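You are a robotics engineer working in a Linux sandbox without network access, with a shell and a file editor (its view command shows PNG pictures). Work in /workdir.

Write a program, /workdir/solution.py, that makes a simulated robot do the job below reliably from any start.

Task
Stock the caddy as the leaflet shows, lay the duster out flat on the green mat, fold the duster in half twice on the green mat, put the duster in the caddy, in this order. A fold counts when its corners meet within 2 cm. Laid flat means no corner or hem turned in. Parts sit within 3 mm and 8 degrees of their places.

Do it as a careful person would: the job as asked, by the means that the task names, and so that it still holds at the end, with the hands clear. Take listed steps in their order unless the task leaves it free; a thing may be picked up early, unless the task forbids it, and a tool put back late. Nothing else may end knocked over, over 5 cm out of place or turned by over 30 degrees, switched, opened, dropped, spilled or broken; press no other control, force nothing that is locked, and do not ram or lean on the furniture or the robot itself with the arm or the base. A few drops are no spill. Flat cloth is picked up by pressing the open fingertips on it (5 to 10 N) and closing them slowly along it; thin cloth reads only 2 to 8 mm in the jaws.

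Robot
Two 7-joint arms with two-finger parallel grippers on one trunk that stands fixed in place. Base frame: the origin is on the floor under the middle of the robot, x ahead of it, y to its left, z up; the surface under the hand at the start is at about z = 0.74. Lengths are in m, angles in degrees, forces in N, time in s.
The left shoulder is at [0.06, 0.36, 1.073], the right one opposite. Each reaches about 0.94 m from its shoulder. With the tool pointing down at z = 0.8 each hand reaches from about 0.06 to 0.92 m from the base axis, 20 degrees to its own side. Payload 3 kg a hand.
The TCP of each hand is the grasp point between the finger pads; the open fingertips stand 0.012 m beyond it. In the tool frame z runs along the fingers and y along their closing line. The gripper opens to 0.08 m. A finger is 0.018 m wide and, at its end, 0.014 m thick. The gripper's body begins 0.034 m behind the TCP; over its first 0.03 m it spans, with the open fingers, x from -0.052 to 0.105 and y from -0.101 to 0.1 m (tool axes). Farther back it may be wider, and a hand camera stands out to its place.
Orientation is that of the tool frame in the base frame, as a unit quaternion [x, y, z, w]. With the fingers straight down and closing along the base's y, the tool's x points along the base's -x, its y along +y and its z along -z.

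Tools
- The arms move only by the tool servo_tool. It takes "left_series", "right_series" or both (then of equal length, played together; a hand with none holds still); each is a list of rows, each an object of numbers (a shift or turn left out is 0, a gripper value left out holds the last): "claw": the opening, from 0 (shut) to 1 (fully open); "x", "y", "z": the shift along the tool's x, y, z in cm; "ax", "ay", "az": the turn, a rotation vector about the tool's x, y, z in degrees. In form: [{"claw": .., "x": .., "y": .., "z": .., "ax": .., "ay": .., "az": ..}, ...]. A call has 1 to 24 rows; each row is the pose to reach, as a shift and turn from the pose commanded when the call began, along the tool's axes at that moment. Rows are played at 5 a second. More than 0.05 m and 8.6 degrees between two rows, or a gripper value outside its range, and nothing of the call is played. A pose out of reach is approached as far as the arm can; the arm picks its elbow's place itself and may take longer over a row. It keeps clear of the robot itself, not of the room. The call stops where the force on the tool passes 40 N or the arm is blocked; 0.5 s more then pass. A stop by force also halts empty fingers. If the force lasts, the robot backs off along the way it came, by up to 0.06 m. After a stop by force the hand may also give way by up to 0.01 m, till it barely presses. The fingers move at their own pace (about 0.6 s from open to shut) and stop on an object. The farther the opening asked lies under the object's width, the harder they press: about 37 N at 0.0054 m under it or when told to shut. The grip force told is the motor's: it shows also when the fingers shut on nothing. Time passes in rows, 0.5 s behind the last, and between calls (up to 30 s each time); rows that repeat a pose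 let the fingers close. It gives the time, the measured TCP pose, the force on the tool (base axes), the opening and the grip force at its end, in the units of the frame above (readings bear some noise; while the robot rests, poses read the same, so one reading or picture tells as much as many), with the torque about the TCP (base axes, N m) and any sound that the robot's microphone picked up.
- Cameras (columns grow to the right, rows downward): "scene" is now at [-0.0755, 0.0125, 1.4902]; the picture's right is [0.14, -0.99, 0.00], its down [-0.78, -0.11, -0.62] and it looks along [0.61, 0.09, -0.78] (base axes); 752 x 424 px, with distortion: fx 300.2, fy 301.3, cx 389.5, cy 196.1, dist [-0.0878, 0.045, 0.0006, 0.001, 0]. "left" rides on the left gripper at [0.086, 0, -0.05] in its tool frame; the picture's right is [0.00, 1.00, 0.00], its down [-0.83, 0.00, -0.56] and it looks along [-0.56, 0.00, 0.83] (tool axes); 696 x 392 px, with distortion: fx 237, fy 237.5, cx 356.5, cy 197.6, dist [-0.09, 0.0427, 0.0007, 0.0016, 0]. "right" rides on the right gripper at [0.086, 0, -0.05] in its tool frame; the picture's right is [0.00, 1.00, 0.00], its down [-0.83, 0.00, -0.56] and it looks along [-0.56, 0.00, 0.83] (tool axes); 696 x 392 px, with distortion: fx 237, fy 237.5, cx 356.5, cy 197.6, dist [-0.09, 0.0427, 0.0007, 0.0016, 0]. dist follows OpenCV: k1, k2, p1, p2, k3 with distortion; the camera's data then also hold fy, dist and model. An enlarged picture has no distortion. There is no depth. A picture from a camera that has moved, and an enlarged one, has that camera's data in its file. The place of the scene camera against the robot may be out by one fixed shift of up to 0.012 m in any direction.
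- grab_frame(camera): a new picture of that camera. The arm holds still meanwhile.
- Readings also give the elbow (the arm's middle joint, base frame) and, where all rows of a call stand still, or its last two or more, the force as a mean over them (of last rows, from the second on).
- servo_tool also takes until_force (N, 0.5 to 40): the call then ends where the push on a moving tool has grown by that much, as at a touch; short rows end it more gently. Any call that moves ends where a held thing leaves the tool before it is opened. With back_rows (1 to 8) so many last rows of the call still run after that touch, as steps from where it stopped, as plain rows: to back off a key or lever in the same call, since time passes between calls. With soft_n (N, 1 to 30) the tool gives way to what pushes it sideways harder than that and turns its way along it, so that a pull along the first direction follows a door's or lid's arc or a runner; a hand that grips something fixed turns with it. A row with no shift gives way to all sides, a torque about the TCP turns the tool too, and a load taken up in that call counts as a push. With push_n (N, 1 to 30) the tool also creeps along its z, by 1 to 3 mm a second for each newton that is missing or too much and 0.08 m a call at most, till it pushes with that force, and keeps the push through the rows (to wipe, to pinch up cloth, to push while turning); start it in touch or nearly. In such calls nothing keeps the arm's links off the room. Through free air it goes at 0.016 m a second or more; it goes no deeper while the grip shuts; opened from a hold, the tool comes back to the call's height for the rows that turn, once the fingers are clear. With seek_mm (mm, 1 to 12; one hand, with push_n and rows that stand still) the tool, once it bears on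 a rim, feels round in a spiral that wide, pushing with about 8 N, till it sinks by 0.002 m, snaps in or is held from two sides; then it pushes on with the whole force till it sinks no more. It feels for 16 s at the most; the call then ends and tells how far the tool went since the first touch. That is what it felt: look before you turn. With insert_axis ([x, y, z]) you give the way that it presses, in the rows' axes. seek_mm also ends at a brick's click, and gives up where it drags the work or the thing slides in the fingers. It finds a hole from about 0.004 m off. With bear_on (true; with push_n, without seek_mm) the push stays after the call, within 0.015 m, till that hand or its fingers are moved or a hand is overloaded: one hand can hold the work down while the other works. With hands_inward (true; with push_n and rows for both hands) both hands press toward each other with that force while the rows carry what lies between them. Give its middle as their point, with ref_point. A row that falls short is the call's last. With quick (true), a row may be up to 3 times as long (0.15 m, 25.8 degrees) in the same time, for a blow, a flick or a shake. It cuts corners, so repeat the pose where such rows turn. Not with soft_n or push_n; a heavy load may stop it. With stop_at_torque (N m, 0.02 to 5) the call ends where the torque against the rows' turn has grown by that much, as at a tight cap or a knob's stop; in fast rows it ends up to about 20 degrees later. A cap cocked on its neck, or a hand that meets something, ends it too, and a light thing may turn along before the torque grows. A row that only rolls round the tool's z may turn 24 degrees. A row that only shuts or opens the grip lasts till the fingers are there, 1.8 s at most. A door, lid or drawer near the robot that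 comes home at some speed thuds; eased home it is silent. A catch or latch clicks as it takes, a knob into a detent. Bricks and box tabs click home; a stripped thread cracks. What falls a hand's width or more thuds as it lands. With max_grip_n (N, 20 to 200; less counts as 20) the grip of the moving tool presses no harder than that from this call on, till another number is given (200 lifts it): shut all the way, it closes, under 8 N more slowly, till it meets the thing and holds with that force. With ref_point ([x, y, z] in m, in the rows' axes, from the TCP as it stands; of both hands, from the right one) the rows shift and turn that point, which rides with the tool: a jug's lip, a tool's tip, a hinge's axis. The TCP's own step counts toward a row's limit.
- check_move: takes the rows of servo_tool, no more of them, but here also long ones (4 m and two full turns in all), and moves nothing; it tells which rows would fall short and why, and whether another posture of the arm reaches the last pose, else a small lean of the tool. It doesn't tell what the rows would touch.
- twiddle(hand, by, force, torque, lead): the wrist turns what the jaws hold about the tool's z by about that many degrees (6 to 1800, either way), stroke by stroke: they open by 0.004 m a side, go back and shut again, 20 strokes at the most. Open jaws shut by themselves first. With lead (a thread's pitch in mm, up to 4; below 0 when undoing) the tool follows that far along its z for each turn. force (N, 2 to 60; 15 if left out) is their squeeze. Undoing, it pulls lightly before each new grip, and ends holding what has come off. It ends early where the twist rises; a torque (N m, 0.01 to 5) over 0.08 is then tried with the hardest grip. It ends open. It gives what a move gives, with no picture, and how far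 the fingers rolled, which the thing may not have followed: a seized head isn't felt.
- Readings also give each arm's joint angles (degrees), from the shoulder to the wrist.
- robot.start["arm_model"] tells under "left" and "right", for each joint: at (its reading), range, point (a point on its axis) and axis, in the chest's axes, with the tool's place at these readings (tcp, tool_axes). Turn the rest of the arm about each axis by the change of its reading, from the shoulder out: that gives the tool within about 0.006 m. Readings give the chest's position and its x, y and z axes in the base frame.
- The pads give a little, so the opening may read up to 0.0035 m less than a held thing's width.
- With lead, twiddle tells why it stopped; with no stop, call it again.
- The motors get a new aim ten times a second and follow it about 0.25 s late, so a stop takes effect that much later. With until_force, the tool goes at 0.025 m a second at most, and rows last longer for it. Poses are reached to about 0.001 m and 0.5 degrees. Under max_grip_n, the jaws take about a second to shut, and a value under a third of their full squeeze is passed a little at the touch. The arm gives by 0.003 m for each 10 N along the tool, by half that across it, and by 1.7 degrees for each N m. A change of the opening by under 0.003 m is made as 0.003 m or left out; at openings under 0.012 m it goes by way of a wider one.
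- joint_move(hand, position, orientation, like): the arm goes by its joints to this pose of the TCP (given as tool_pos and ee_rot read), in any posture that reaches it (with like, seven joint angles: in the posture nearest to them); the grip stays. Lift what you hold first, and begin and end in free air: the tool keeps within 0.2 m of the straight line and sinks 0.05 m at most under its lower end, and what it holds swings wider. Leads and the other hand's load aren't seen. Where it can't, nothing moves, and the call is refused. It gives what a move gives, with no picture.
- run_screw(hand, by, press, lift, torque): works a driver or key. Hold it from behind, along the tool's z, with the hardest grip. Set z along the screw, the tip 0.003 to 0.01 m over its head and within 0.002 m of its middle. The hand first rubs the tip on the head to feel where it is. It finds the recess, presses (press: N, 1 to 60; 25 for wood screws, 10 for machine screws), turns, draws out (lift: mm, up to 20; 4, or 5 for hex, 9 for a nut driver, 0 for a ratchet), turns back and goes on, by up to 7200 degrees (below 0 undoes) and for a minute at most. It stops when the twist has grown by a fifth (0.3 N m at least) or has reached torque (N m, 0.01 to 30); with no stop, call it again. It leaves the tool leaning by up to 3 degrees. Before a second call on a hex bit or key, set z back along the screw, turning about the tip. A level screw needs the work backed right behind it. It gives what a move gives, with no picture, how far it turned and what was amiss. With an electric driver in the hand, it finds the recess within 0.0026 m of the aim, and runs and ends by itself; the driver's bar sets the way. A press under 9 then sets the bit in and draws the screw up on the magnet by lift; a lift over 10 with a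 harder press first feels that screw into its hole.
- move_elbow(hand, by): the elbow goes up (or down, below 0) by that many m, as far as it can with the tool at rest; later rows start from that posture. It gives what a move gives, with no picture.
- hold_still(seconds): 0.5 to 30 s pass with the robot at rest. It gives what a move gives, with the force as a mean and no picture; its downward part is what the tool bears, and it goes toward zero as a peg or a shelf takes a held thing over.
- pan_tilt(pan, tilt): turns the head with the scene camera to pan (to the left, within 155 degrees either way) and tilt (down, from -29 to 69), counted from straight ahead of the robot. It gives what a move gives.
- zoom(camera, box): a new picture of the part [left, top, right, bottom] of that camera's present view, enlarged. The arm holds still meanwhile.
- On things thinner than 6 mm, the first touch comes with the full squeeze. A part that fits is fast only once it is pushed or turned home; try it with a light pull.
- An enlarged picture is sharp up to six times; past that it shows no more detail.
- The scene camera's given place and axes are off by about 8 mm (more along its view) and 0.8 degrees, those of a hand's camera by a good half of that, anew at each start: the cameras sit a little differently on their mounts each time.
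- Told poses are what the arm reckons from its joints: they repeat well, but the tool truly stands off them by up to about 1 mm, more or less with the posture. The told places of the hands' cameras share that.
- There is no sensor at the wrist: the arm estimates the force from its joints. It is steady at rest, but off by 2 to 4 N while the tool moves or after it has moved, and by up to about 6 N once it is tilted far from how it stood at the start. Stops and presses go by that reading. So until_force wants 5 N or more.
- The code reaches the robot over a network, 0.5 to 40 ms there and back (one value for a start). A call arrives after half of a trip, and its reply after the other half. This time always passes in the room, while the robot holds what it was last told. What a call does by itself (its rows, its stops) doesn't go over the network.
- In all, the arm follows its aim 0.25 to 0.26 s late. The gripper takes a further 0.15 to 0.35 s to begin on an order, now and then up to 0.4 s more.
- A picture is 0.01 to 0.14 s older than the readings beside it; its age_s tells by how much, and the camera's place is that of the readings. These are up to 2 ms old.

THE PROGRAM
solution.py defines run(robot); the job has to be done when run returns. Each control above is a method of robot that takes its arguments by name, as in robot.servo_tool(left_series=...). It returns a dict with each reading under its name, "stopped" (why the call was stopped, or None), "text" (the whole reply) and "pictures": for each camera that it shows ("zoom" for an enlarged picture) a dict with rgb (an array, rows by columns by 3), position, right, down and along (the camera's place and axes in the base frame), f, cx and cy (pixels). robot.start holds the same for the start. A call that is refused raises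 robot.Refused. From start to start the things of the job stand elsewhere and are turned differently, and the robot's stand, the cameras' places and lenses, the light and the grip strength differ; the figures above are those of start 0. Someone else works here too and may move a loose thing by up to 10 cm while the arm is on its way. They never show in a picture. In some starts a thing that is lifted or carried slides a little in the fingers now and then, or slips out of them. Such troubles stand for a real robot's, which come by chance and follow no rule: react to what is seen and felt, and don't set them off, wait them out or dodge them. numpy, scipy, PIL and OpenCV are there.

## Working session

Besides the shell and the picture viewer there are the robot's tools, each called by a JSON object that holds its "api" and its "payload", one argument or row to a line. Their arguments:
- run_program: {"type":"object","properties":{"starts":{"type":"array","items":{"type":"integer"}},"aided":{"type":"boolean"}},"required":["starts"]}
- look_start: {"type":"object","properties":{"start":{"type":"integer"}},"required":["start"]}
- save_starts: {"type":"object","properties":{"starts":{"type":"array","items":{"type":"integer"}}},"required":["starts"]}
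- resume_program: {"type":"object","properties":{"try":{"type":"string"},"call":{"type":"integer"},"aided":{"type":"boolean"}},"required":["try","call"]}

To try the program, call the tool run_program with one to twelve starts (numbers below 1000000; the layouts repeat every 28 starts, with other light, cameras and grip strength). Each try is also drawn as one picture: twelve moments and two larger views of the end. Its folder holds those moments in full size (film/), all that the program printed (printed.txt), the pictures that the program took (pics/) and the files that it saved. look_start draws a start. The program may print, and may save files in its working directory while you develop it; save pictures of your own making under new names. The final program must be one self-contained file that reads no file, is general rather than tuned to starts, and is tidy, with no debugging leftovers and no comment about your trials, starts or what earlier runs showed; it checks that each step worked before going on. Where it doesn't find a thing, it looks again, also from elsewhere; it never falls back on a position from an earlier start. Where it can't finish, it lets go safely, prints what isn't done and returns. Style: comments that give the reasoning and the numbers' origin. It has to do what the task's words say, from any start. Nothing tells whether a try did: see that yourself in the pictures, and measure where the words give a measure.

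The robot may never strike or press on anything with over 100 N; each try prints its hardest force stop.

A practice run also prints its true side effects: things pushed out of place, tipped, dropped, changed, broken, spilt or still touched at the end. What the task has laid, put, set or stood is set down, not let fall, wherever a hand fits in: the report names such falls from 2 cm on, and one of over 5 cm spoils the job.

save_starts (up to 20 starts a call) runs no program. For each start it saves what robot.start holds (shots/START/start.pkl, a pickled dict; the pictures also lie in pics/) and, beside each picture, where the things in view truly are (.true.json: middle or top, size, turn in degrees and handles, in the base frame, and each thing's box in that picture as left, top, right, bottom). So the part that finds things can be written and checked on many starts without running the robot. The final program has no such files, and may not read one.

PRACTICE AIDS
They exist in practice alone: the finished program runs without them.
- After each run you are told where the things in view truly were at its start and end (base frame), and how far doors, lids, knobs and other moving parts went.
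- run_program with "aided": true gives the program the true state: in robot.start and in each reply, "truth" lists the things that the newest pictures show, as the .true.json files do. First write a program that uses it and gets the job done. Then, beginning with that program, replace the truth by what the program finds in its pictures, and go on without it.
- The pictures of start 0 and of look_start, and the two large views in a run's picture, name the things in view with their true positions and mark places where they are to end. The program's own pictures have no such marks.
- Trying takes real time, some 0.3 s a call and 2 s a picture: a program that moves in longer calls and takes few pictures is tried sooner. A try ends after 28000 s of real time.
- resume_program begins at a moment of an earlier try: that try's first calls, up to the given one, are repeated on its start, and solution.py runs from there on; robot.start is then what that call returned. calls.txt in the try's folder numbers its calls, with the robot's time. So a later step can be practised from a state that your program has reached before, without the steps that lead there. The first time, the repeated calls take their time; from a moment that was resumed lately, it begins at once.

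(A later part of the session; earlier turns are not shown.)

```bash
cd /workdir; cat src/60_outline.py; cat src/90_run.py; cat dev/ed2.py
```

```text
# ------------------------------------------------------------------------ seeing the duster

def on_table(points, margin=0.0):
    xy = np.asarray(points)[..., :2]
    return ((xy > TABLE[0] + margin) & (xy < TABLE[1] - margin)).all(-1)


def orange(view, points, caddy):
    """Which of the points show the duster's colour, and which show at all.

    The limit lies halfway between the duster and the mat or table. Wood is nearer to it in hue, so
    the test is stricter on the caddy's walls and on the benches."""
    shades, seen = view.colours(points, view.shades)
    red, green, blue = np.moveaxis(shades, -1, 0)
    wood = ~on_table(points) | caddy.walls(points, 0.012)
    return seen & (red - green > np.where(wood, 0.47, 0.22)) & (green - blue > np.where(wood, 0.3, 0.08)), seen


# A pointed place of the outline, the way from it into the cloth, and the chance that it is a corner.
Tip = namedtuple("Tip", "point inward chance")


class Shape:
    """The duster as seen from above: its outline, counter-clockwise and with a point every
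    millimetre, and the tightest box round it."""

    def __init__(self, outline, whole, view):
        ring = outline if cv2.contourArea(outline.astype(np.float32), True) > 0 else outline[::-1]
        ring = ndimage.gaussian_filter1d(ring, 0.8, axis=0, mode="wrap")
        marks = np.cumsum(np.linalg.norm(ring - np.roll(ring, 1, 0), axis=1))
        self.outline = np.stack([np.interp(np.arange(0, marks[-1], 0.001), marks, ring[:, i], period=marks[-1]) for i in (0, 1)], 1)
        self.whole, self.view = whole, view
        points = self.outline.astype(np.float32) * 1000
        moments = cv2.moments(points)
        self.area = moments["m00"] / 1e6
        self.middle = np.array([moments["m10"], moments["m01"]]) / moments["m00"] / 1000
        box = cv2.boxPoints(cv2.minAreaRect(points)).astype(float) / 1000
        self.box = np.array(sorted(box, key=lambda corner: heading(corner - box.mean(0))))
        self.corners = self.frame()
        self.sides = sides(self.corners)
        self.middles = self.corners + self.sides / 2
        self.lengths = np.linalg.norm(self.sides, axis=1)
        self.shortfalls = np.array([length(corner - self.nearest(corner)) for corner in self.corners])

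    def nearest(self, point):
        return self.outline[np.argmin(np.linalg.norm(self.outline - point, axis=1))]

    def point(self, index):
        return self.outline[index % len(self.outline)]

    def bends(self, reach):
        """By how much the outline turns left at each point, over `reach` mm either way."""
        a, b = self.outline - np.roll(self.outline, reach, 0), np.roll(self.outline, -reach, 0) - self.outline
        return np.degrees(np.arctan2(a[:, 0] * b[:, 1] - a[:, 1] * b[:, 0], (a * b).sum(1)))

    def signs(self, index, held):
        """What speaks for a corner of the duster at this point of the outline."""
        point = self.point(index)
        trailing = lately_held = 0.0
        if held is not None:
            chord = held[-1] - held[0]
            share = np.clip((self.outline - held[0]) @ chord / (chord @ chord + 1e-9), 0, 1)
            depths = np.linalg.norm(self.outline - held[0] - share[:, None] * chord, axis=1)
            trailing = math.exp((depths[index] - depths.max()) / 0.025)
            lately_held = math.exp(-np.linalg.norm(held - point, axis=1).min() / 0.04)
        far = np.clip((np.linalg.norm(self.outline - point, axis=1).max() - 0.28) / 0.05, 0, 1)
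        square = math.exp(-sum(((self.bends(reach)[index] - 88) / 30) ** 2 for reach in (8, 25)) / 2)
        return np.array([1, trailing, lately_held, far, square])

    def tips(self, held):
        bends, tips = self.bends(12), []
        for index in np.flatnonzero((bends > 35) & (bends == ndimage.maximum_filter1d(bends, 25, mode="wrap"))):
            inward = leftward(unit(self.point(index + 22) - self.point(index - 22)))
            tips.append(Tip(self.point(index), inward, 1 / (1 + math.exp(-self.signs(index, held) @ [-2.2, 3.2, 3.0, 1.5, 1.5]))))
        return tips

    def frame(self):
        """Where the straight lines along the four sides meet: the corners as they would lie if none
        of them curled."""
        normals, offsets = [], []
        for corner, side in zip(self.box, sides(self.box)):
            along, inward = (self.outline - corner) @ unit(side), (self.outline - corner) @ leftward(unit(side))
            middle = (np.abs(along / length(side) - 0.5) < 0.33) & (inward < 0.04)
            slope, start = np.polyfit(along[middle], inward[middle], 1) if middle.sum() > 20 else (0, 0)
            normals.append(leftward(unit(side)) - slope * unit(side))
            offsets.append(normals[-1] @ corner + start)
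        return np.array([np.linalg.lstsq([normals[i - 1], normals[i]], [offsets[i - 1], offsets[i]], rcond=None)[0] for i in range(4)])

    def facing(self, direction):
        """The number of the side that faces this way."""
        return int(np.argmax(self.sides @ leftward(direction) / self.lengths))


def sides(corners):
    """From each corner to the next."""
    return np.roll(corners, -1, 0) - corners


def shape_in(view, caddy, middle, half, step):
    """The largest orange patch within `half` of this place, if it is large enough to be the duster."""
    grid = level_grid(middle, half, MAT_TOP + 0.002, step)
    mask, seen = orange(view, grid, caddy)
    patch = next(blobs(ndimage.binary_opening(mask, iterations=2)), None)
    if patch is None or patch.sum() * step ** 2 < 0.004:
        return None
    patch = ndimage.binary_dilation(patch, iterations=3, mask=mask)   # gives the corners their tips back
    outline = max(cv2.findContours(patch.astype(np.uint8), cv2.RETR_EXTERNAL, cv2.CHAIN_APPROX_NONE)[0], key=len)[:, 0]
    whole = not (patch & ~ndimage.binary_erosion(seen, iterations=2)).any()
    return Shape(grid[outline[:, 1], outline[:, 0], :2], whole, view)


def find_duster(rig, caddy, expected):
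    """Look straight down on the duster: where it is expected, and else all over the table."""
    places = [expected, [0.12, 0], [0.3, 0], [0, 0.3], [0, -0.15], [0.2, 0.3]]
    for _ in range(9):
        if not places:
            break
        view = look_from(rig, HANDS, at(places.pop(0), 0), 0.42, opening=FULL_OPENING)
        shape = shape_in(view, caddy, [0.12, 0.1], [0.36, 0.5], 0.003)
        if shape and shape.whole:
            low, high = shape.outline.min(0) - 0.02, shape.outline.max(0) + 0.02
            enlarged = rig.zoom(view, [at(point + 0.02 * unit(point - shape.middle), 0) for point in shape.outline[::5]])
            return shape_in(enlarged, caddy, (low + high) / 2, (high - low) / 2, 0.001) or shape
        if shape:
            places.insert(0, shape.middle)
    raise Unfinished("the duster can't be found")


# ----------------------------------------------------------------------------------- the job

def run(robot):
    rig, stocking, left_to_do = Rig(robot), None, "the caddy isn't stocked, and the duster isn't folded and put away"
    try:
        find_table(rig)
        hand = min(HANDS, key=lambda each: length(rig.arms[each].shoulder[:2] - Stocking.FIELD[0]))
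        calibrate(rig, hand, move_mat=True)
        stocking = Stocking(rig, hand)
        stocking.run()
        left_to_do = "the duster isn't folded and put away"
        calibrate(rig, other(hand), move_mat=False)
        Duster(rig, stocking).run()
    except Unfinished as reason:
        if stocking and len(rig.loads[stocking.hand]):
            stocking.put_down(stocking.held.part)
        print("Not done: %s, because %s." % (left_to_do, reason))
    for hand in HANDS:
        rig.park(hand)
exec(open('/workdir/dev/offline.py').read())
import glob
def layers(view, corner, axes, z, caddy, K=5.0):
    local = level_grid([0.02, 0.02], 0.045, 0, 0.0004)[..., :2]
    grid = np.concatenate([corner + local @ axes, np.full(local.shape[:2] + (1,), z)], -1)
    rgb, seen = view.colours(grid)
    cloth = next(blobs(ndimage.binary_opening(orange(view, grid, caddy)[0], iterations=2)))
    g = np.linalg.norm([ndimage.gaussian_gradient_magnitude(np.log(rgb[..., i] + 8), 1.3) for i in range(3)], axis=0)
    g = g - ndimage.grey_opening(g, 11) * 0.8
    noise = np.median(g[cloth])
    labels = ndimage.label(cloth & ~ndimage.binary_dilation(g > K * noise, iterations=2))[0]
    deep = labels[(local.min(-1) > 0.04) & (labels > 0)]
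    top = ndimage.binary_dilation(labels == (np.bincount(deep).argmax() if len(deep) else -1), iterations=4, mask=cloth)
    tip = lambda m, a: grid[m][np.argmin(local[m] @ way(a))] if m.any() else grid[-1, -1]
    return rgb, g / noise, top, cloth, tip(top, 45), [tip(cloth, a) for a in (25, 45, 65)], grid
def ray_meet(a, p, b, q):
    u, v = unit(p - a), unit(q - b); s, t = np.linalg.lstsq(np.c_[u, -v], b - a, rcond=None)[0]
    return (a + s * u + b + t * v) / 2, length(a + s * u - b - t * v)
if __name__ == '__main__':
  ims=[]; K_=float(sys.argv[1])
  for run in sys.argv[2:]:
    V=load(run)
    for i,d in enumerate(V):
        if 'creases' in d and 'oblique' in d['tag']:
            vw=mkview(d); t=[t for t in d['truth'] if t['name']=='duster']; u,v,c=d['creases']; vd=mkview([x for x in V[:i] if 'held' in x][-1])
            K=(np.array(t[0]['own_corners'])-d['origin'])@d['axes']; gap=int(1000*np.linalg.norm(K[:,None]-K,axis=2).max())
            z=0.007 if 'tray' in d['tag'] else 0.003; A=np.array([u,v]); C=Caddy([0.01,0.306],0)
            o=layers(vw,c,A,z,C,K_); w=layers(vd,c,A,z,C,K_); P,miss=ray_meet(vw.position,o[4],vd.position,w[4])
            eo=max(length(o[4]-b) for b in o[5]); ew=max(length(w[4]-b) for b in w[5]); e3=max(length(P-b) for b in o[5])
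            print(run[9:],d['tag'][:4].ljust(4),'gap %2d | obl %2d down %2d 3d %2d z %2d miss %2d true ztop %d'%(gap,1000*eo,1000*ew,1000*e3,1000*(P[2]-z),1000*miss,1000*(K[:,2].max()-z)))
            rgb,g,top,cloth,a,bs,grid=w
            im=bgr(rgb); e=np.clip(g*20,0,255).astype(np.uint8)[...,None].repeat(3,2); e[top]=e[top]//2+np.uint8([0,70,0]); e[~cloth]=e[~cloth]//2+np.uint8([70,0,0])
            px=lambda p:tuple(int((x+0.025)/0.0004) for x in np.linalg.solve(A.T,p[:2]-c)[::-1])
            for k in K: cv2.circle(im,px(k),2,(255,0,0),-1)
            cv2.circle(e,px(a),4,(0,0,255),1); [cv2.circle(e,px(b),3,(0,255,255),1) for b in bs]
            ims.append(label(np.hstack([im,e]),'%s %s gap %s'%(run[9:],d['tag'][:4],gap)))
  sheet(ims,4)
```

```bash
cd /workdir; sed -n 205,345p src/65_duster.py
```

```text
        if touched and "passed its limit" in touched:   # the other hand may have set that off
            touched = rig.glide({hand: [low]}, 0.02, ease=1, until_force=8)
        p, R = rig.pose(hand)
        p = p - (0.0025 if touched else SKIM - PRESS) * UP
        slide = at(grip.point - landing(grip), 0)
        shares = [(0, 0)] * 3 + [(k / 3, 0) for k in (1, 2, 3) if grip.edge] + [(1, min(k, 5) / 5) for k in range(1, 9)]
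        rig.play({hand: [(p + slid * slide, R, (1 - shut) * grip.opening) for slid, shut in shares]})
        rig.set_opening([hand], 0, 3)
        rig.glide({hand: [(rig.pose(hand)[0] + 0.001 * UP, R)]}, ease=1)   # which takes the push off
        return self.has_cloth(hand)

    def take(self, grips, hands):
        """Bring the hands over their grips and pinch the duster. If it has been moved, they stay empty."""
        rig, low = self.rig, {}
        for grip, (hand, path, _) in zip(grips, hands):
            tilt = 1.5 * grip.edge   # so that the finger on the mat and the one on the cloth press alike
            rise = (grip.opening / 2 + 0.014) * math.sin(math.radians(tilt))
            if (np.abs(path[0][0][:2]) > MAT_HALF + 0.01).any():
                rise += FELT * self.stocking.caddy.in_tray(path[0][0]) - MAT_TOP
            low[hand] = path[0][0] + rise * UP, spin(-tilt, at(leftward(grip.inward), 0)) @ path[0][1]
        # Each hand comes in by itself, well apart from the other; the last stretch they go together.
        middle = np.mean([p for p, _ in low.values()], 0)
        for grip, (hand, _, posture) in list(zip(grips, hands)) * 2:
            goal = at(low[hand][0] + (0.04 * unit(low[hand][0] - middle) if len(grips) == 2 else 0), HOVER), low[hand][1]
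            if not rig.reached(hand, goal, 0.03):
                rig.travel(hand, goal, posture, opening=grip.opening, alone=len(grips) == 1)
                if len(grips) == 2:
                    rig.straighten(hand, 0.3)
        rig.glide({hand: [(p + 0.065 * UP, R)] for hand, (p, R) in low.items()}, 0.15)
        if not all(rig.reached(hand, (p + 0.065 * UP, R)) for hand, (p, R) in low.items()):
            self.misses += 2
            return False
        rig.glide({hand: [(p + 0.015 * UP, R)] for hand, (p, R) in low.items()}, 0.1, ease=1)
        if all(self.pinch(hand, grip, low[hand]) for hand, grip in zip(low, grips)) and all(map(self.has_cloth, low)):
            self.misses = 0
            return True
        self.misses += 1
        self.let_go(low)
        return False

    def let_go(self, hands, stroke=(), opening=0.04):
        """Open, make the stroke (a list of shifts) as far as there is room for it, and rise."""
        rig = self.rig
        paths = {hand: [(p + shift, R) for shift in (np.zeros(3), *stroke)] for hand in hands for p, R in [rig.pose(hand)]}
        costs = np.max([rig.weigh(hand, [[pose] for pose in path], opening, start=rig.joints(hand))[0] for hand, path in paths.items()], 0)
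        count = np.cumprod(costs <= max(self.LIMIT, costs[0])).sum()
        paths = {hand: path[:count] + [(path[count - 1][0] + 0.03 * UP, path[0][1])] for hand, path in paths.items()}
        if count > 2:
            # The back finger keeps behind the hem till that has left the jaws, so it can't fall back.
            rig.set_opening(hands, 0.013)
            rig.glide({hand: path[1:2] for hand, path in paths.items()}, 0.06, ease=1)
            paths = {hand: path[1:] for hand, path in paths.items()}
        rig.set_opening(hands, opening)
        rig.glide(paths, 0.06, ease=1)
        rig.glide({hand: [(at(path[-1][0], max(path[-1][0][2] + 0.01, HOVER)), path[0][1])] for hand, path in paths.items()}, 0.15)

    def carry(self, paths, speed, **options):
        """Go along the paths; False if a hand loses the duster, or if it snags. A bunched pinch
        settles thinner under the load, which the robot takes for a loss."""
        rig, hand = self.rig, next(iter(paths))
        while True:
            stopped, held = rig.glide(paths, speed, **options) or "", all(map(self.has_cloth, paths))
            if not held or "left the tool" not in stopped:
                return held and "passed its limit" not in stopped
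            distances = [length(p - rig.pose(hand)[0]) for p, _ in paths[hand]]
            first = min(int(np.argmin(distances)) + 1, len(distances) - 1)
            paths = {each: path[first:] for each, path in paths.items()}

    def put_back(self, hands):
        """Set down what is still held where it was taken."""
        lows = {hand: [path[1], path[0]] for hand, path, _ in hands}
        if any(map(self.has_cloth, lows)):
            self.rig.glide(lows, 0.1)
        self.let_go(lows)

    # Laying it out.

    def hem_moves(self):
        """A duster that lies nearly open is laid down anew from a hem, the soundest first."""
        shape = self.shape
        doubts = np.abs(shape.lengths - SIDE) + shape.shortfalls + np.roll(shape.shortfalls, -1)
        if self.held is not None:
            doubts -= 0.3 * np.linalg.norm(shape.middles - self.held.mean(0), axis=1)
        if self.rounds % 3 == 0:
            # A pleat close to a corner stays in unless the hem is drawn taut from its very ends.
            tips = [Tip(shape.nearest(corner), unit(shape.middle - corner), 1) for corner in shape.corners]
            for k in np.argsort(shape.lengths):
                yield self.by_tips([tips[k], tips[k - 3]], SQUARE)
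        hold = HOLD + 0.003 * (self.misses % 2)
        for k, inset in itertools.product(np.argsort(doubts), (0.035, 0.024)):
            along = unit(shape.sides[k])
            edges = shape.nearest(shape.corners[k] + inset * along), shape.nearest(shape.corners[k - 3] - inset * along)
            yield [[hem_grip(edge, leftward(along), hold) for edge in edges]], SQUARE, SIDE - 2 * inset + 0.006

    def tip_moves(self):
        """However the duster is held, its lowest point is a corner, and that is laid down first. Hung
        from a corner it lies down as a kite; drawn taut between the kite's ends, as a triangle; and drawn
        taut between the triangle's apex and one of its ends, which are the ends of a hem, as a square."""
        tips = self.shape.tips(self.held)
        moves = [(0.1 * (0.5 + tip.chance) + (self.setbacks % 3 == 2 or self.misses // 4 % 2), [tip], KITE) for tip in tips]
        for a, b in itertools.combinations([] if self.creases else tips, 2):
            apart = length(a.point - b.point)
            if apart > SIDE + 0.015:
                moves.append((0.25 * (a.chance * b.chance + max(a.chance, b.chance)), [a, b], TRIANGLE))
            elif apart > 0.16 and self.outcome is not KITE:
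                moves.append((a.chance * b.chance * min(1, (apart / 0.21) ** 2), [a, b], SQUARE))
        return (self.by_tips(chosen, outcome) for _, chosen, outcome in sorted(moves, key=lambda move: -move[0]))

    def by_tips(self, tips, outcome):
        """A move: the ways of gripping these tips, the outcome, and how far the hands may draw apart."""
        grips = [tip_grips(tip, 0.006 * (self.misses % 2), self.creases) for tip in tips]
        ways = sorted(itertools.product(range(4), repeat=len(tips)), key=sum)
        return [[options[i] for options, i in zip(grips, picked)] for picked in ways], outcome, 0.0 if outcome is KITE else DIAGONAL_SPAN + 0.015

    def feasible(self, moves):
        """Those of the moves that the arms can make, each with the first of its grips that come easily."""
        for choices, outcome, widest in moves:
            costs = self.rate([[stations(grip) for grip in grips] for grips in choices])[0]
            best = np.argmin(costs + 0.5 * np.arange(len(costs)) + 100 * (costs > self.LIMIT))
            if costs[best] <= self.LIMIT:
                cost, place, hands = self.plan_lay(choices[best], outcome, widest)
                if cost <= self.LIMIT:
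                    yield choices[best], hands, place, outcome, widest

    def spread(self):
        """One move towards laying the duster flat; after every two misses, the next best one."""
        self.rounds = self.rounds + 1 if self.shape.area > 0.75 * SIDE ** 2 else 0
        moves = itertools.chain(self.hem_moves() if self.rounds else [], self.tip_moves())
        plans = list(itertools.islice(self.feasible(moves), self.misses // 2 % 2 + 1))
        if not plans:
            raise Unfinished("the duster lies out of reach")
        self.look(self.lay(*plans[-1]))

    def lay(self, grips, hands, place, outcome, widest):
        """Lift the duster, draw the hands apart till it is taut, and lay it down in one drawn-out
        move. Returns where it should lie."""
        rig, onward = self.rig, way(place[0])
        if not self.take(grips, hands):
            return self.shape.middle

        def stretch(first, last, slack=0.0):
```

```bash
cd /workdir; cat src/00_head.py src/10_geometry.py src/20_camera.py; cat src/40_table.py
```

```text
"""Stock the guitar care caddy, then lay out, fold and stow the duster.

Everything is worked out in the table's frame: its origin lies on the table top under the middle
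of the green mat, x points away from the robot, y towards the caddy and z up. Lengths are in m and
angles in degrees, except that joint angles are in radians.
"""
import itertools
import math
from collections import namedtuple

import cv2
import numpy as np
from scipy import ndimage
from scipy.optimize import least_squares
from scipy.spatial.transform import Rotation, Slerp

HANDS = ("left", "right")
UP = np.array([0.0, 0.0, 1.0])

# From the robot's description.
TABLE_HEIGHT = 0.74
FULL_OPENING = 0.08
TIP = 0.012                                   # the fingertips stand this far beyond the TCP
CAMERA = np.array([0.086, 0.0, -0.05])        # a hand's camera in the tool frame
ROW_SHIFT, ROW_TURN, ROWS = 0.045, 7.8, 24    # a little under the limits of servo_tool

# Sizes of the things of the job, measured in close pictures and by touch.
MAT_HALF = np.array([0.16, 0.17])
MAT_TOP = 0.002
TABLE = np.array([[-0.18, -0.185], [0.47, 0.515]])   # its near right corner and its far left one
RIM = 0.03                                    # height of the caddy
FELT = 0.006                                  # height of the caddy's floor
CADDY_HALF = np.array([0.128, 0.105])
SIDE = 0.25                                   # the duster is a square


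class Unfinished(Exception):
    """A step of the job can't be done."""


# Colours relative to the grey of the table under the same light.
WHITE, BLACK, GRAPHITE = (1.2, 1.15, 1.1), (0.27, 0.26, 0.26), (0.42, 0.42, 0.43)
YELLOW, BRASS, RED, BLUE = (1.1, 0.85, 0.28), (0.8, 0.63, 0.3), (0.8, 0.3, 0.27), (0.33, 0.5, 0.8)
BLACK_TOP, WHITE_TOP = (BLACK, (0.48, 0.48, 0.48)), (WHITE, (1.6, 1.55, 1.5))
RED_TOP, BLUE_TOP = (RED, (1.3, 0.68, 0.64)), (BLUE, (0.6, 0.85, 1.25))
BORE = (0.19, 0.11, 0.03), (0.2, 0.17, 0.11), (0.6, 0.6, 0.6)

# The parts in the leaflet's order, which fills the row of holes from left to right. `hole` is the
# place along that row, `grip` the TCP's height over the part's foot, `top` the colours of its upper
# end, and `sections` its body and cap as (from height, to height, half width, colour). Two parts have
# no cap to tell their top by, but a dark `mark` at that height.
Part = namedtuple("Part", "name hole grip square top sections mark", defaults=(None,))
PARTS = [
    Part("guitar polish bottle", 0.0820, 0.063, False, BLACK_TOP, [(0, 0.063, 0.016, WHITE), (0.0713, 0.090, 0.0098, BLACK)]),
    Part("fret oil bottle", 0.0408, 0.052, False, BLACK_TOP, [(0, 0.052, 0.013, YELLOW), (0.0584, 0.074, 0.008, BLACK)]),
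    Part("string wax stick", 0.0064, 0.058, False, RED_TOP, [(0, 0.068, 0.009, RED)], 0.047),
    Part("soundhole humidifier", -0.0253, 0.060, True, BLUE_TOP, [(0, 0.074, 0.0105, BLUE)], 0.058),
    Part("brass slide", -0.0600, 0.052, False, BORE, [(0, 0.060, 0.012, BRASS)]),
    Part("graphite tube", -0.0917, 0.056, False, WHITE_TOP, [(0, 0.038, 0.0075, GRAPHITE), (0.0426, 0.054, 0.0047, WHITE)]),
]
HOLE_ROW = 0.100                              # from the caddy's middle towards its far end
PLAY = 0.001                                  # a hole is this much wider than its part, each side


def girth(part):
    """Half the part's width."""
    return part.sections[0][2]


def stature(part):
    return part.sections[-1][1]

# ---------------------------------------------------------------------------------- geometry

def unit(v):
    return np.asarray(v, float) / np.linalg.norm(v)


def length(v):
    return float(np.linalg.norm(v))


def at(xy, z):
    return np.array([xy[0], xy[1], z], float)


def way(degrees):
    return np.array([math.cos(math.radians(degrees)), math.sin(math.radians(degrees))])


def heading(v):
    return math.degrees(math.atan2(v[1], v[0]))


def leftward(v):
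    return np.array([-v[1], v[0]])


def wrap(degrees, period=360):
    return (degrees + period / 2) % period - period / 2


def spin(degrees, axis=UP):
    return Rotation.from_rotvec(np.radians(degrees) * unit(axis)).as_matrix()


def angle_between(a, b):
    return math.degrees(Rotation.from_matrix(a.T @ b).magnitude())


def downward(side, lean=0.0):
    """Tool axes with the fingers down and the camera towards the heading `side`.

    `lean` tips the fingers towards the camera's side. It turns about the closing line, so both
    fingers stay level and can still grip an upright thing or press on the mat together."""
    return spin(side) @ spin(-lean, [0, 1, 0]) @ np.diag([1.0, -1.0, -1.0])


class Solid:
    """A box, or a cylinder along its third axis, that the arms keep clear of."""

    def __init__(self, centre, half, axes=np.eye(3), rod=False):
        self.centre, self.half, self.axes, self.rod = np.array(centre), np.array(half), axes, rod

    def distance(self, points):
        local = np.abs((points - self.centre) @ self.axes)
        if self.rod:
            local[..., 0] = local[..., 1] = np.hypot(local[..., 0], local[..., 1])
        out = local - self.half
        if self.rod:
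            out = out[..., 1:]
        return np.linalg.norm(np.maximum(out, 0), axis=-1) + np.minimum(out.max(-1), 0)


def block(x, y, top):
    """The box that stands on the table between these x and these y."""
    return Solid([np.mean(x), np.mean(y), top / 2], [np.ptp(x) / 2, np.ptp(y) / 2, top / 2])


# ----------------------------------------------------------------------------------- cameras

class View:
    """A picture with its camera's place and axes (right, down, along) and the table's grey in it."""

    def __init__(self, camera, picture, position, axes, grey, opening):
        self.camera, self.picture, self.position, self.axes, self.grey = camera, picture, position, axes, grey
        self.rgb = np.asarray(picture["rgb"], np.float32)
        self.focal = np.array([picture["f"], picture.get("fy", picture["f"])])
        self.middle = np.array([picture["cx"], picture["cy"]])
        self.dist = picture.get("dist", [0.0] * 5)
        self.shades = np.log(cv2.GaussianBlur(self.rgb, (0, 0), 0.6) / np.float32(grey) + 0.08)
        self.likenesses = {}
        self.opening = opening

    def pixels(self, points):
        """Where the points show in the picture, and whether they do."""
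        local = (np.asarray(points) - self.position) @ self.axes
        depth = np.maximum(local[..., 2], 1e-3)
        x, y = local[..., 0] / depth, local[..., 1] / depth
        k1, k2, p1, p2 = self.dist[:4]
        r2 = x * x + y * y
        k = 1 + k1 * r2 + k2 * r2 * r2
        uv = np.stack([x * k + 2 * p1 * x * y + p2 * (r2 + 2 * x * x),
                       y * k + p1 * (r2 + 2 * y * y) + 2 * p2 * x * y], -1) * self.focal + self.middle
        seen = (local[..., 2] > 0.02) & (uv >= 0).all(-1) & (uv <= np.array(self.rgb.shape[1::-1]) - 1).all(-1)
        if self.camera in HANDS:
            # The fingers, 0.105 from the camera, begin 17 degrees below its axis, and the body at 37.
            seen &= y < np.where(np.abs(x) < self.opening / 2 / 0.105, math.tan(math.radians(36)), math.tan(math.radians(15.5)))
        return uv, seen

    def colours(self, points, image=None):
        """The colours at these points (or the values of another image of the same size)."""
        image = self.rgb if image is None else image
        uv, seen = self.pixels(points)
        layers = image.reshape(image.shape[:2] + (-1,))
        values = np.stack([ndimage.map_coordinates(layers[..., i], [uv[..., 1], uv[..., 0]], order=1, mode="nearest")
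                           for i in range(layers.shape[2])], -1)
        return (values if image.ndim == 3 else values[..., 0]), seen

    def likeness(self, colour):
        """From 0 to 1 for each pixel. Shade changes brightness far more than hue, so hue counts more."""
        if colour not in self.likenesses:
            off = self.shades - np.log(np.float32(colour) + 0.08)
            light = off.mean(-1)
            hue = np.linalg.norm(off - light[..., None], axis=-1)
            coloured = np.ptp(colour) > 0.2 * max(colour)
            self.likenesses[colour] = 1 / (1 + (light / (0.55 if coloured else 0.35)) ** 4 + (hue / (0.22 if coloured else 0.1)) ** 4)
        return self.likenesses[colour]


def level_grid(centre, half, z, step):
    """Points on a level plane; rows run along x and columns along y."""
    half = np.broadcast_to(half, 2)
    x, y = (centre[i] + np.arange(-round(half[i] / step), round(half[i] / step) + 1) * step for i in (0, 1))
    return np.stack(np.broadcast_arrays(x[:, None], y[None, :], z), -1).astype(float)


def blobs(mask):
    """The connected parts of a mask, largest first."""
    labels, count = ndimage.label(mask)
    order = np.argsort(-np.bincount(labels.ravel(), minlength=count + 1)[1:])
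    return (labels == i + 1 for i in order)


def edge_offsets(view, points, normals, reach, signal, contrast, run=0.003):
    """How far along its normal from each point `signal` of the colour falls; NaN where it doesn't.

    The profile is averaged over `run` either way along the edge, against the grain of the picture."""
    steps = np.linspace(-reach, reach, 41)
    along = np.cross(normals, UP)[:, None, None] * np.linspace(-run, run, 5)[None, None, :, None]
    rgb, seen = view.colours(points[:, None, None] + normals[:, None, None] * steps[None, :, None, None] + along)
    profiles = signal(rgb).mean(2)
    offsets = np.full(len(points), np.nan)
    for i, profile in enumerate(profiles):
        inside, outside = np.median(profile[:7]), np.median(profile[-7:])
        level = profile - (inside + outside) / 2
        falls = np.flatnonzero((level[:-1] > 0) & (level[1:] <= 0))
        if seen[i].all() and inside - outside > contrast and len(falls) == 1:
            j = falls[0]
            offsets[i] = steps[j] + (steps[1] - steps[0]) * level[j] / (level[j] - level[j + 1])
    return offsets


def greenness(rgb):
    """High on the mat, and about nil on all that borders on it: grey table, wood, floor, duster."""
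    return np.maximum(0, 2 * rgb[..., 1] - rgb[..., 0] - np.maximum(rgb[..., 0], rgb[..., 2]))


def soften(misses):
    """Residuals whose squares grow ever more slowly beyond 1, so that stray points count little."""
    return np.sign(misses) * np.sqrt(np.log1p(misses ** 2))


# --------------------------------------------------------------------------------- the table

def mat_in(view):
    """Middle and heading of the mat in a picture of the room, or None."""
    step = 0.004
    grid = level_grid([0.5, 0], [0.55, 0.9], MAT_TOP, step)
    rgb, seen = view.colours(grid)
    green = ndimage.binary_opening(seen & (greenness(rgb) > 0.1 * rgb.sum(-1)), iterations=2)
    for blob in itertools.islice(blobs(green), 3):
        corners = cv2.boxPoints(cv2.minAreaRect(grid[blob][:, :2].astype(np.float32))).astype(float)
        sides = corners[1] - corners[0], corners[2] - corners[1]
        if all(0.28 < length(side) < 0.38 for side in sides) and blob.sum() * step ** 2 > 0.06:
            # Of the mat's four headings, the table's x is the one that points away from the robot.
            middle = corners.mean(0)
            return middle, heading(middle) + wrap(heading(sides[0]) - heading(middle), 90)
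    return None


def find_table(rig):
    """Set the table's frame roughly, from the head's camera."""
    found = mat_in(rig.view("scene", rig.robot.start["pictures"]["scene"]))
    for pan in (0, 30, -30, 60, -60):
        if found:
            break
        for hand in HANDS:
            rig.park(hand)
        rig.call("pan_tilt", pan=pan, tilt=52)
        found = mat_in(rig.look("scene"))
    if not found:
        raise Unfinished("the green mat is nowhere to be seen")
    rig.shift_frame(at(found[0], 0), found[1])
    keep_out(rig)


def keep_out(rig):
    """Behind the table stands the wall, and the benches to either side carry other people's work
    and leaflets; on the right it is an amplifier, low at its near corner. Until the caddy's half of
    the table has been looked at, it counts as full up to the height of the tallest part."""
    rig.solids.update({"wall": block([0.47, 0.6], [-1.5, 1.5], 1.5),
                       "chassis": block([0.106, 0.47], [-1.5, -0.225], 0.05),
                       "valves": block([0.09, 0.47], [-1.5, -0.29], 0.16),
                       "transformer": block([0.18, 0.47], [-1.5, -0.23], 0.13),
                       "right leaflet": block([0.29, 0.47], [-1.5, -0.2], 0.275),
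                       "left bench": block([-0.2, 0.47], [0.56, 1.5], 0.05),
                       "left leaflet": block([0.25, 0.47], [0.56, 1.5], 0.275),
                       "leaflet": block([0.185, 0.47], [0.05, 0.53], 0.275),
                       "unseen": block([-0.2, 0.47], [0.18, 0.56], 0.1)})


def mat_edges(view, reach):
    """Points of the mat's outline that show in the view, each with its side's outward normal."""
    normals = np.repeat([[1.0, 0, 0], [0, 1, 0], [-1, 0, 0], [0, -1, 0]], 20, 0)
    along = np.cross(UP, normals) * np.tile(np.linspace(-0.92, 0.92, 20), 4)[:, None]
    points = (normals + along) * at(MAT_HALF, 0) + MAT_TOP * UP
    offsets = edge_offsets(view, points, normals, reach, greenness, 20)
    found = np.isfinite(offsets)
    return (points + normals * offsets[:, None])[found], normals[found]


def fit_mount(views, mount, reach, move_mat):
    """The camera's shift and turn, and the mat's, that best line up the mat's edges in all views."""
    sights = []
    for view in views:
        points, normals = mat_edges(view, reach)
        sights.append((view, (points - view.position) @ view.axes, normals))
    # Expected errors: the camera's as told; the mat's as left by the head's camera.
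    spread = np.r_[[0.005] * 3, [0.01] * 3, [0.02, 0.02, 2.0] if move_mat else [3e-4, 3e-4, 0.05]]

    def misses(x):
        out = []
        for view, rays, normals in sights:
            origin = view.position + view.axes @ x[:3] - at(x[6:8], 0)
            rays = rays @ (view.axes @ Rotation.from_rotvec(x[3:6]).as_matrix()).T
            points = (origin + rays * ((MAT_TOP - origin[2]) / rays[:, 2:])) @ spin(x[8])
            out.append((points * normals).sum(1) - np.abs(normals[:, :2]) @ MAT_HALF)
        return np.concatenate(out)

    x = least_squares(lambda x: np.r_[soften(misses(x) / (reach / 6)), (x + np.r_[mount, 0, 0, 0]) / spread],
                      np.zeros(9), x_scale=spread).x
    return x, np.abs(misses(x))


def calibrate(rig, hand, move_mat):
    """Find how a hand's camera really sits, from views of the mat with the wrist rolled widely.

    The told place is out by some 5 mm, which is more than the play of the parts in their holes."""
    for far in (0.36, 0.32, 0.40):
        # Far views tell the camera's turn; near ones, of one corner from both sides, tell its shift.
        tours = [[vantage([0, -0.06, 0], far, side - roll, 0), vantage(corner, 0.18, side - roll, 0), vantage([0, 0, 0], far, side, 15),
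                  vantage(corner, 0.18, side + roll, 0), vantage([0, 0.12, 0], far, side + roll, 0)]
                 for side in range(0, 360, 20) for roll in (-75, 75) for corner in ([-0.13, -0.14, 0], [0.13, 0.14, 0], [-0.13, 0.14, 0])]
        cost, q = rig.weigh(hand, tours)
        best = np.argmin(cost + rig.effort(hand, q[:, 0]))
        views = []
        for pose, posture in zip(tours[best], q[best]):
            rig.travel(hand, pose, posture, opening=FULL_OPENING)
            views.append(rig.look(hand))
        for reach in (0.04, 0.015, 0.006, 0.005):
            x, misses = fit_mount(views, rig.mounts[hand], reach, move_mat)
            rig.mounts[hand] = rig.mounts[hand] + x[:6]
            if move_mat:
                rig.shift_frame(at(x[6:8], 0), x[8])
            views = [rig.view(hand, view.picture) for view in views]
        if len(misses) > 110 and np.median(misses) < 0.001:
            # The table is lighter than the mat by these factors, whatever the camera's colour cast.
            rgb, seen = views[2].colours(level_grid([0, 0], MAT_HALF, MAT_TOP, 0.01))
            rig.greys[hand] = np.median(rgb[seen & (greenness(rgb) > 20)], 0) * [1.75, 1.27, 1.56]
            return [rig.view(hand, view.picture) for view in views]
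    raise Unfinished("the %s camera can't be lined up with the mat" % hand)
```

```bash
cd /workdir; cat src/30_arm.py
```

```text
# -------------------------------------------------------------------------------------- arms

def hand_points(opening):
    """Points on the outside of the gripper in the tool frame, close enough to meet a thin tube.

    The body is 0.064 thick; only its plug and the camera stand out to the told limits."""
    body = itertools.product(np.linspace(-0.032, 0.032, 6), np.linspace(-0.101, 0.101, 17), [-0.034])
    shoulders = itertools.product([-0.032, 0.032], np.linspace(-0.101, 0.101, 5), [-0.1])
    plug = itertools.product([-0.052], [-0.03, 0.0, 0.03], [-0.045, -0.1])
    camera = itertools.product([0.05, 0.065, 0.08, 0.093, 0.105], [-0.024, -0.008, 0.008, 0.024], [-0.034])
    profile = [(0, TIP), (0.007, TIP), (0.014, TIP), (0.014, -0.004), (0.021, -0.015), (0.028, -0.025)]
    fingers = [(x, s * (opening / 2 + y), z) for x in (-0.009, 0, 0.009) for s in (-1, 1) for y, z in profile]
    return np.array([*body, *shoulders, *plug, *camera, (0.112, 0, -0.07), *fingers])


class Arm:
    """Kinematics of one arm from robot.start["arm_model"], for many postures at once."""

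    # Balls that fill the hand and the wrist: x, y, z in the tool frame, and the radius.
    HAND_BALLS = np.array([[0, 0, -0.012, 0.026], [0.086, 0, -0.055, 0.028], [-0.035, 0, -0.075, 0.02]]
                          + [[0, y, -0.066, 0.036] for y in (-0.07, -0.035, 0, 0.035, 0.07)]
                          + [[0, 0, -0.13, 0.05], [0, 0, -0.185, 0.055], [0, 0, -0.24, 0.055]])
    RADII = np.r_[HAND_BALLS[:, 3], 0.075, 0.07, 0.065, 0.065, 0.08, 0.07, 0.07, 0.08]
    # The robot gives the wrist and the forearm's end this much more room, and may stall an arm for it.
    BERTHS = np.r_[[0] * len(HAND_BALLS), 0.042, 0.025, [0] * 6]

    def __init__(self, model, origin, axes):
        self.zero = np.radians(model["at"])
        self.low, self.high = np.radians(model["range"]).T
        self.points = np.array(model["point"]) @ axes.T + origin
        self.axes = np.array([unit(axes @ a) for a in model["axis"]])
        self.tcp = axes @ model["tcp"] + origin
        self.tool = Rotation.from_matrix(axes @ np.transpose(model["tool_axes"])).as_matrix()
        self.shoulder = self.points[0]

    def forward(self, q):
        """TCP, tool axes, and the point and axis of each joint."""
        turn, shift = np.tile(np.eye(3), (len(q), 1, 1)), np.zeros((len(q), 3))
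        points, axes = np.zeros((2, len(q), 7, 3))
        for i in range(7):
            points[:, i], axes[:, i] = turn @ self.points[i] + shift, turn @ self.axes[i]
            cross, by = np.cross(np.eye(3), self.axes[i]), (q[:, i] - self.zero[i])[:, None, None]
            turn = turn @ (np.eye(3) + np.sin(by) * cross + (1 - np.cos(by)) * (cross @ cross))
            shift = points[:, i] - turn @ self.points[i]
        return turn @ self.tcp + shift, turn @ self.tool, points, axes

    def guess(self, p, R):
        """The elbow-up posture, swung towards p and rolled towards R."""
        q = np.tile(np.radians([0.0, 15, 0, 125, 0, 40, 0]), (len(p), 1))
        tcp, tool, _, axes = (a[0] for a in self.forward(q[:1]))
        out = p - self.shoulder
        swing = wrap(np.degrees(np.arctan2(out[:, 1], out[:, 0])) - heading(tcp - self.shoulder))
        roll = np.degrees(np.arctan2(R[:, 1, 1], R[:, 0, 1])) - heading(tool[:, 1]) - swing
        middle = np.degrees(self.low[6] + self.high[6]) / 2
        q[:, 0] = np.radians(swing * np.sign(axes[0, 2]))
        q[:, 6] = np.radians(middle + wrap(roll * np.sign(axes[6, 2]) - middle))
        return q

    def solve(self, p, R, q, steps=12):
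        """Postures near q that bring the tool to p and R, and by how much they miss.

        Damped least squares; the spare freedom keeps the elbow upright, as the robot does."""
        for _ in range(steps):
            q = np.clip(q, self.low, self.high)
            tcp, tool, points, axes = self.forward(q)
            miss = np.c_[p - tcp, 0.3 * Rotation.from_matrix(R @ tool.transpose(0, 2, 1)).as_rotvec()]
            J = np.concatenate([np.cross(axes, tcp[:, None] - points), 0.3 * axes], 2).transpose(0, 2, 1)
            wish = -0.3 * q * [0, 0, 1, 0, 0, 0, 0]
            step = np.linalg.solve(J @ J.transpose(0, 2, 1) + 3e-4 * np.eye(6), miss[..., None] - J @ wish[..., None])
            step = (J.transpose(0, 2, 1) @ step)[..., 0] + wish
            q = q + step / np.maximum(1, np.abs(step).max(1) / 0.4)[:, None]
        return np.clip(q, self.low, self.high), np.linalg.norm(miss, axis=1)

    def strain(self, q):
        """0 in the free range; 1 for each joint at its limit or for an elbow all but straight."""
        low = np.where(np.arange(7) == 3, np.radians(30), self.low)
        room = np.degrees(np.minimum(q - low, self.high - q)) / [15, 15, 15, 9, 15, 15, 20]
        return (np.maximum(0, 1 - room) ** 2).sum(-1)

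    def balls(self, q):
        """Centres of the balls that fill the arm, from the fingers up to the shoulder."""
        tcp, tool, points, _ = self.forward(q)
        shoulder, upper, elbow, wrist = points[:, 0], points[:, 2], points[:, 3], points[:, 5]
        links = [wrist + (elbow - wrist) * f for f in (0, 0.25, 0.5, 0.75, 1)]
        links += [shoulder + (upper - shoulder) * f for f in (0.8, 0.4, 0)]
        return np.concatenate([tcp[:, None] + self.HAND_BALLS[:, :3] @ tool.transpose(0, 2, 1), np.stack(links, 1)], 1)


def arms_apart(balls, others):
    """The gap between two arms for each pair of postures, and what the berths leave of it."""
    gaps = np.linalg.norm(balls[:, :, None] - others[:, None], axis=-1) - Arm.RADII[:, None] - Arm.RADII
    return gaps.min((1, 2)), (gaps - np.maximum(Arm.BERTHS[:, None], Arm.BERTHS)).min((1, 2))


def other(hand):
    return HANDS[hand == "left"]


class Rig:
    """The robot as seen from the table: readings, pictures, planning and moves."""

    def __init__(self, robot):
        self.robot, self.last = robot, robot.start
        self.mounts = {hand: np.zeros(6) for hand in HANDS}   # each camera's shift and turn off its told place
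        self.greys = {camera: np.full(3, 140.0) for camera in HANDS + ("scene",)}
        self.loads = {hand: np.zeros((0, 3)) for hand in HANDS}   # points of what a hand holds, in its frame
        self.solids = {}
        self.set_frame(np.array([0, 0, TABLE_HEIGHT]), np.eye(3))

    def set_frame(self, origin, axes):
        self.origin, self.axes = origin, axes
        start = self.robot.start
        chest = axes.T @ (start["chest position"] - origin), axes.T @ np.transpose(start["chest axes"])
        self.arms = {hand: Arm(start["arm_model"][hand], *chest) for hand in HANDS}

    def shift_frame(self, shift, turn):
        self.set_frame(self.origin + self.axes @ shift, self.axes @ spin(turn))

    def call(self, name, **arguments):
        try:
            reply = getattr(self.robot, name)(**arguments)
        except self.robot.Refused as refusal:
            return {"stopped": "refused: %s" % refusal}
        if "left_tool_pos" in reply:
            self.last = reply
        return reply

    # Readings and pictures.

    def pose(self, hand):
        return (self.axes.T @ (self.last[hand + "_tool_pos"] - self.origin),
                self.axes.T @ Rotation.from_quat(self.last[hand + "_ee_rot"]).as_matrix())

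    def joints(self, hand):
        return np.radians(self.last[hand + "_joint angles"])[None]

    def opening(self, hand):
        return self.last[hand + "_width"]

    def force(self, hand):
        return self.axes.T @ self.last[hand + "_ft_force"]

    def view(self, camera, picture):
        position = self.axes.T @ (picture["position"] - self.origin)
        axes = self.axes.T @ np.stack([picture[k] for k in ("right", "down", "along")], 1)
        if camera in HANDS:
            mount = self.mounts[camera]
            position, axes = position + axes @ mount[:3], axes @ Rotation.from_rotvec(mount[3:]).as_matrix()
        return View(camera, picture, position, axes, self.greys[camera], self.opening(camera) if camera in HANDS else 0)

    def look(self, camera):
        return self.view(camera, self.call("grab_frame", camera=camera)["pictures"][camera])

    def zoom(self, view, points):
        """An enlargement of the part of `view` that holds these points."""
        uv = view.pixels(np.reshape(points, (-1, 3)))[0]
        size = np.array(view.rgb.shape[1::-1])
        low = np.clip(uv.min(0), 0, size - 20)
        box = np.r_[low, np.clip(uv.max(0), low + 20, size)]
        return self.view(view.camera, self.call("zoom", camera=view.camera, box=box.tolist())["pictures"]["zoom"])

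    # Planning.

    def clearance(self, hand, q, opening, ignore=()):
        """For each posture, the smallest gap between this arm and the things in the room."""
        arm = self.arms[hand]
        tcp, tool = arm.forward(q)[:2]
        points = tcp[:, None] + np.r_[hand_points(opening), self.loads[hand]] @ tool.transpose(0, 2, 1)
        balls = arm.balls(q)[:, 8:-3]
        gap = np.full(len(q), 0.1)
        for name, solid in self.solids.items():
            if name not in ignore:
                gap = np.minimum(gap, (solid.distance(balls) - arm.RADII[8:-3]).min(1))
                near = solid.distance(tcp) < 0.2
                gap[near] = np.minimum(gap[near], solid.distance(points[near]).min(1))
        return gap

    def weigh(self, hand, paths, opening=FULL_OPENING, ignore=(), start=None):
        """Cost and postures of each path (a list of poses); a cost over 10 rules a path out.

        The cost rises to 5.5 as joints near their limits, and to 10 as a gap shrinks from 25 mm to nil."""
        arm = self.arms[hand]
        P, R = (np.array([[pose[i] for pose in path] for path in paths]) for i in (0, 1))
        q = arm.guess(P[:, 0], R[:, 0]) if start is None else np.repeat(start, len(P), 0)
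        postures, cost = [], np.zeros(len(P))
        for k in range(P.shape[1]):
            q, miss = arm.solve(P[:, k], R[:, k], q, 12 if k else 25)
            tight = np.maximum(0, 1 - self.clearance(hand, q, opening, ignore) / 0.025)
            cost = np.maximum(cost, 5.5 * np.tanh(1.3 * arm.strain(q)) + 3000 * np.maximum(0, miss - 0.001) + 10 * tight ** 2)
            postures.append(q)
        return cost, np.stack(postures, 1)

    def effort(self, hand, q):
        """A small cost for how far the joints have to go to these postures."""
        return 0.2 * np.abs(q - self.joints(hand)).max(-1)

    # Moves.

    def play(self, tracks, **options):
        """Send rows of (position, axes, opening or None) for one hand or both; None unless stopped."""
        for first in range(0, max(map(len, tracks.values())), ROWS):
            series = {}
            for hand, track in tracks.items():
                p0, R0 = self.pose(hand)
                if length(track[first][0] - p0) > 0.049 or angle_between(track[first][1], R0) > 8.4:
                    return "the %s arm has fallen short" % hand
                series[hand + "_series"] = rows = []
                for p, R, opening in track[first:first + ROWS]:
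                    step = np.r_[100 * R0.T @ (p - p0), Rotation.from_matrix(R0.T @ R).as_rotvec(degrees=True)]
                    rows.append(dict(zip(("x", "y", "z", "ax", "ay", "az"), step.tolist())))
                    if opening is not None:
                        rows[-1]["claw"] = float(np.clip(opening / FULL_OPENING, 0, 1))
            stopped = self.call("servo_tool", **series, **options)["stopped"]
            if stopped:
                return stopped
        return None

    def glide(self, paths, speed=0.2, opening=None, ease=2, rest=0, **options):
        """Go through the poses of each hand's path in step, gathering speed over `ease` rows."""
        paths = {hand: [self.pose(hand)] + list(path) for hand, path in paths.items()}
        spans = np.max([[max(length(b[0] - a[0]) / min(speed / 5, ROW_SHIFT), angle_between(a[1], b[1]) / ROW_TURN, 1e-3)
                         for a, b in zip(path, path[1:])] for path in paths.values()], 0)
        marks = np.r_[0, np.cumsum(spans)]
        count = math.ceil(marks[-1]) + 2 * (ease - 1)
        pace = np.minimum(ease, np.minimum(np.arange(1, count + 1), np.arange(count, 0, -1)))
        times = np.minimum(np.cumsum(pace) / pace.sum(), 1) * marks[-1]
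        times = np.r_[times, [marks[-1]] * rest]
        tracks = {}
        for hand, path in paths.items():
            positions = np.stack([np.interp(times, marks, [p[i] for p, _ in path]) for i in range(3)], 1)
            axes = Slerp(marks, Rotation.from_matrix([R for _, R in path]))(times).as_matrix()
            tracks[hand] = [(p, R, opening) for p, R in zip(positions, axes)]
        return self.play(tracks, **options)

    def route(self, hand, goal, posture, opening):
        """Poses that lead to the goal over everything in the way, and their smallest gap.

        The hand rises, crosses as the joints would (which keeps the wrist's roll in range and the
        hand off its own shoulder) and comes down. The lowest crossing with room to spare is taken;
        if there is none, as along the wall, the hand is drawn in towards its shoulder on the way.
        With a load, which may slip, it keeps low rather than straight, and makes do with less room."""
        arm, (p, R), least, best = self.arms[hand], self.pose(hand), np.inf, None
        others = self.arms[other(hand)].balls(self.joints(other(hand)))
        ways, room = itertools.product((0, 0.08, 0.16), (0, 0.03, 0.06, 0.1, 0.14, 0.19, 0.24, 0.3, 0.36)), 0.025
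        if len(self.loads[hand]):
            ways, room = ((pull, height) for height in np.arange(0.1, 0.27, 0.02) for pull in (0, 0.03, 0.07, 0.12)), 0.008
        for pull, height in ways:
            ends = np.array([at(p, max(p[2], height)), at(goal[0], max(goal[0][2], height))])
            q = arm.solve(ends, np.array([R, goal[1]]), np.r_[self.joints(hand), posture[None]])[0]
            share = np.linspace(0, 1, 13)[:, None]
            q = q[0] + (q[1] - q[0]) * share
            tcp, tool = arm.forward(q)[:2]
            tcp += pull * np.minimum(1, 4 * np.minimum(share, 1 - share)) * unit(arm.shoulder - ends.mean(0))
            tcp[:, 2] = ends[0, 2] + (ends[1, 2] - ends[0, 2]) * share[:, 0]
            q, miss = arm.solve(tcp, tool, q, 6)
            gaps = np.minimum(self.clearance(hand, q, opening), arms_apart(arm.balls(q), others)[1])
            gaps -= 3 * miss
            want = length(np.maximum(0, room - gaps))
            if want < least - 0.002:
                least, best = want, (list(zip(tcp, tool)) + [goal], gaps.min())
            if not want:
                break
        return best

    def travel(self, hand, goal, posture=None, opening=None, speed=0.22, alone=True):
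        """Bring the tool to the goal through free air. The other arm makes way: at once if this one
        is to work alone, and else if it has to."""
        if posture is None:
            posture = self.weigh(hand, [[goal]])[1][0, 0]
        for attempt in range(3):
            span = max(self.opening(hand), opening or 0)
            path, gap = self.route(hand, goal, posture, span)
            if (alone or gap < 0.015 or attempt) and not self.parked(other(hand)) and not len(self.loads[other(hand)]):
                self.park(other(hand))
                path = self.route(hand, goal, posture, span)[0]
            if "left the tool" in (self.glide({hand: path}, speed, opening) or ""):
                return False
            if self.reached(hand, goal):
                return True
        return False

    def reached(self, hand, goal, within=0.005):
        p, R = self.pose(hand)
        return length(p - goal[0]) < within and angle_between(R, goal[1]) < 3

    def parking(self, hand):
        """A pose out to the arm's own side, higher than the leaflets, the tallest things about, and
        far enough out for the upper arm to lean forward: upright, the shoulder's joints may swap roles."""
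        swing = heading(self.axes[0]) + (60 if hand == "left" else -60)
        return at(self.arms[hand].shoulder[:2] + 0.62 * way(swing), 0.32), downward(swing + 180)

    def parked(self, hand):
        return length(self.pose(hand)[0] - self.parking(hand)[0]) < 0.03

    def park(self, hand):
        goal = self.parking(hand)
        for attempt in range(3):
            if self.parked(hand):
                break
            if attempt:
                # The robot stalls an arm that is too near the other one, till the hands part.
                (p, R), (q, S) = self.pose(hand), self.pose(other(hand))
                away = at(0.04 * unit((p - q)[:2]), 0.02)
                self.glide({hand: [(p + away, R)], other(hand): [(q + away * [-1, -1, 1], S)]}, 0.1)
            posture = self.weigh(hand, [[goal]])[1][0, 0]
            self.glide({hand: self.route(hand, goal, posture, self.opening(hand))[0]}, 0.22)
            self.straighten(hand, 0.6)

    def straighten(self, hand, within):
        """Set the elbow upright again, as the plans have it, if it has wandered and there is room."""
        q = self.joints(hand)
        upright = self.weigh(hand, [[self.pose(hand)]])[1][0]
        between = q + (upright - q) * np.linspace(0, 1, 9)[:, None]
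        if np.abs(upright - q).max() > within and self.clearance(hand, between, self.opening(hand)).min() > 0.04:
            self.call("joint_move", hand=hand, position=self.last[hand + "_tool_pos"], orientation=self.last[hand + "_ee_rot"],
                      like=np.degrees(upright[0]).tolist())

    def set_opening(self, hands, opening, rows=4):
        """The fingers begin up to 0.75 s late, so the pose is repeated till they are there."""
        rows = [{"claw": float(opening / FULL_OPENING)}] * rows
        return self.call("servo_tool", **{hand + "_series": rows for hand in hands})["stopped"]


def vantage(target, distance, side, lean):
    """The tool's pose from which its camera has the target in the middle of its free field.

    That field runs from the picture's top (-6 degrees off the tool's z) to the fingers (50)."""
    R = downward(side, lean)
    sight = R @ [-math.sin(math.radians(22)), 0, math.cos(math.radians(22))]
    return np.asarray(target) - distance * sight - R @ CAMERA, R


def look_from(rig, hands, target, distance, sides=range(0, 360, 15), leans=(22, 10, 0), opening=None):
    """Look at the target from the first of the leans that comes easily to one of these hands."""
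    options = []
    for hand in hands:
        poses = [vantage(target, distance, side, lean) for lean in leans for side in sides]
        cost, q = rig.weigh(hand, [[pose] for pose in poses])
        cost += rig.effort(hand, q[:, 0]) + 0.8 * np.repeat(np.arange(len(leans)), len(sides))
        i = np.argmin(cost)
        options.append((cost[i], hand, poses[i], q[i, 0]))
    _, hand, pose, posture = min(options, key=lambda option: option[0])
    rig.park(other(hand))
    rig.travel(hand, pose, posture, opening=opening)
    rig.straighten(hand, 0.6)
    return rig.look(hand)
```

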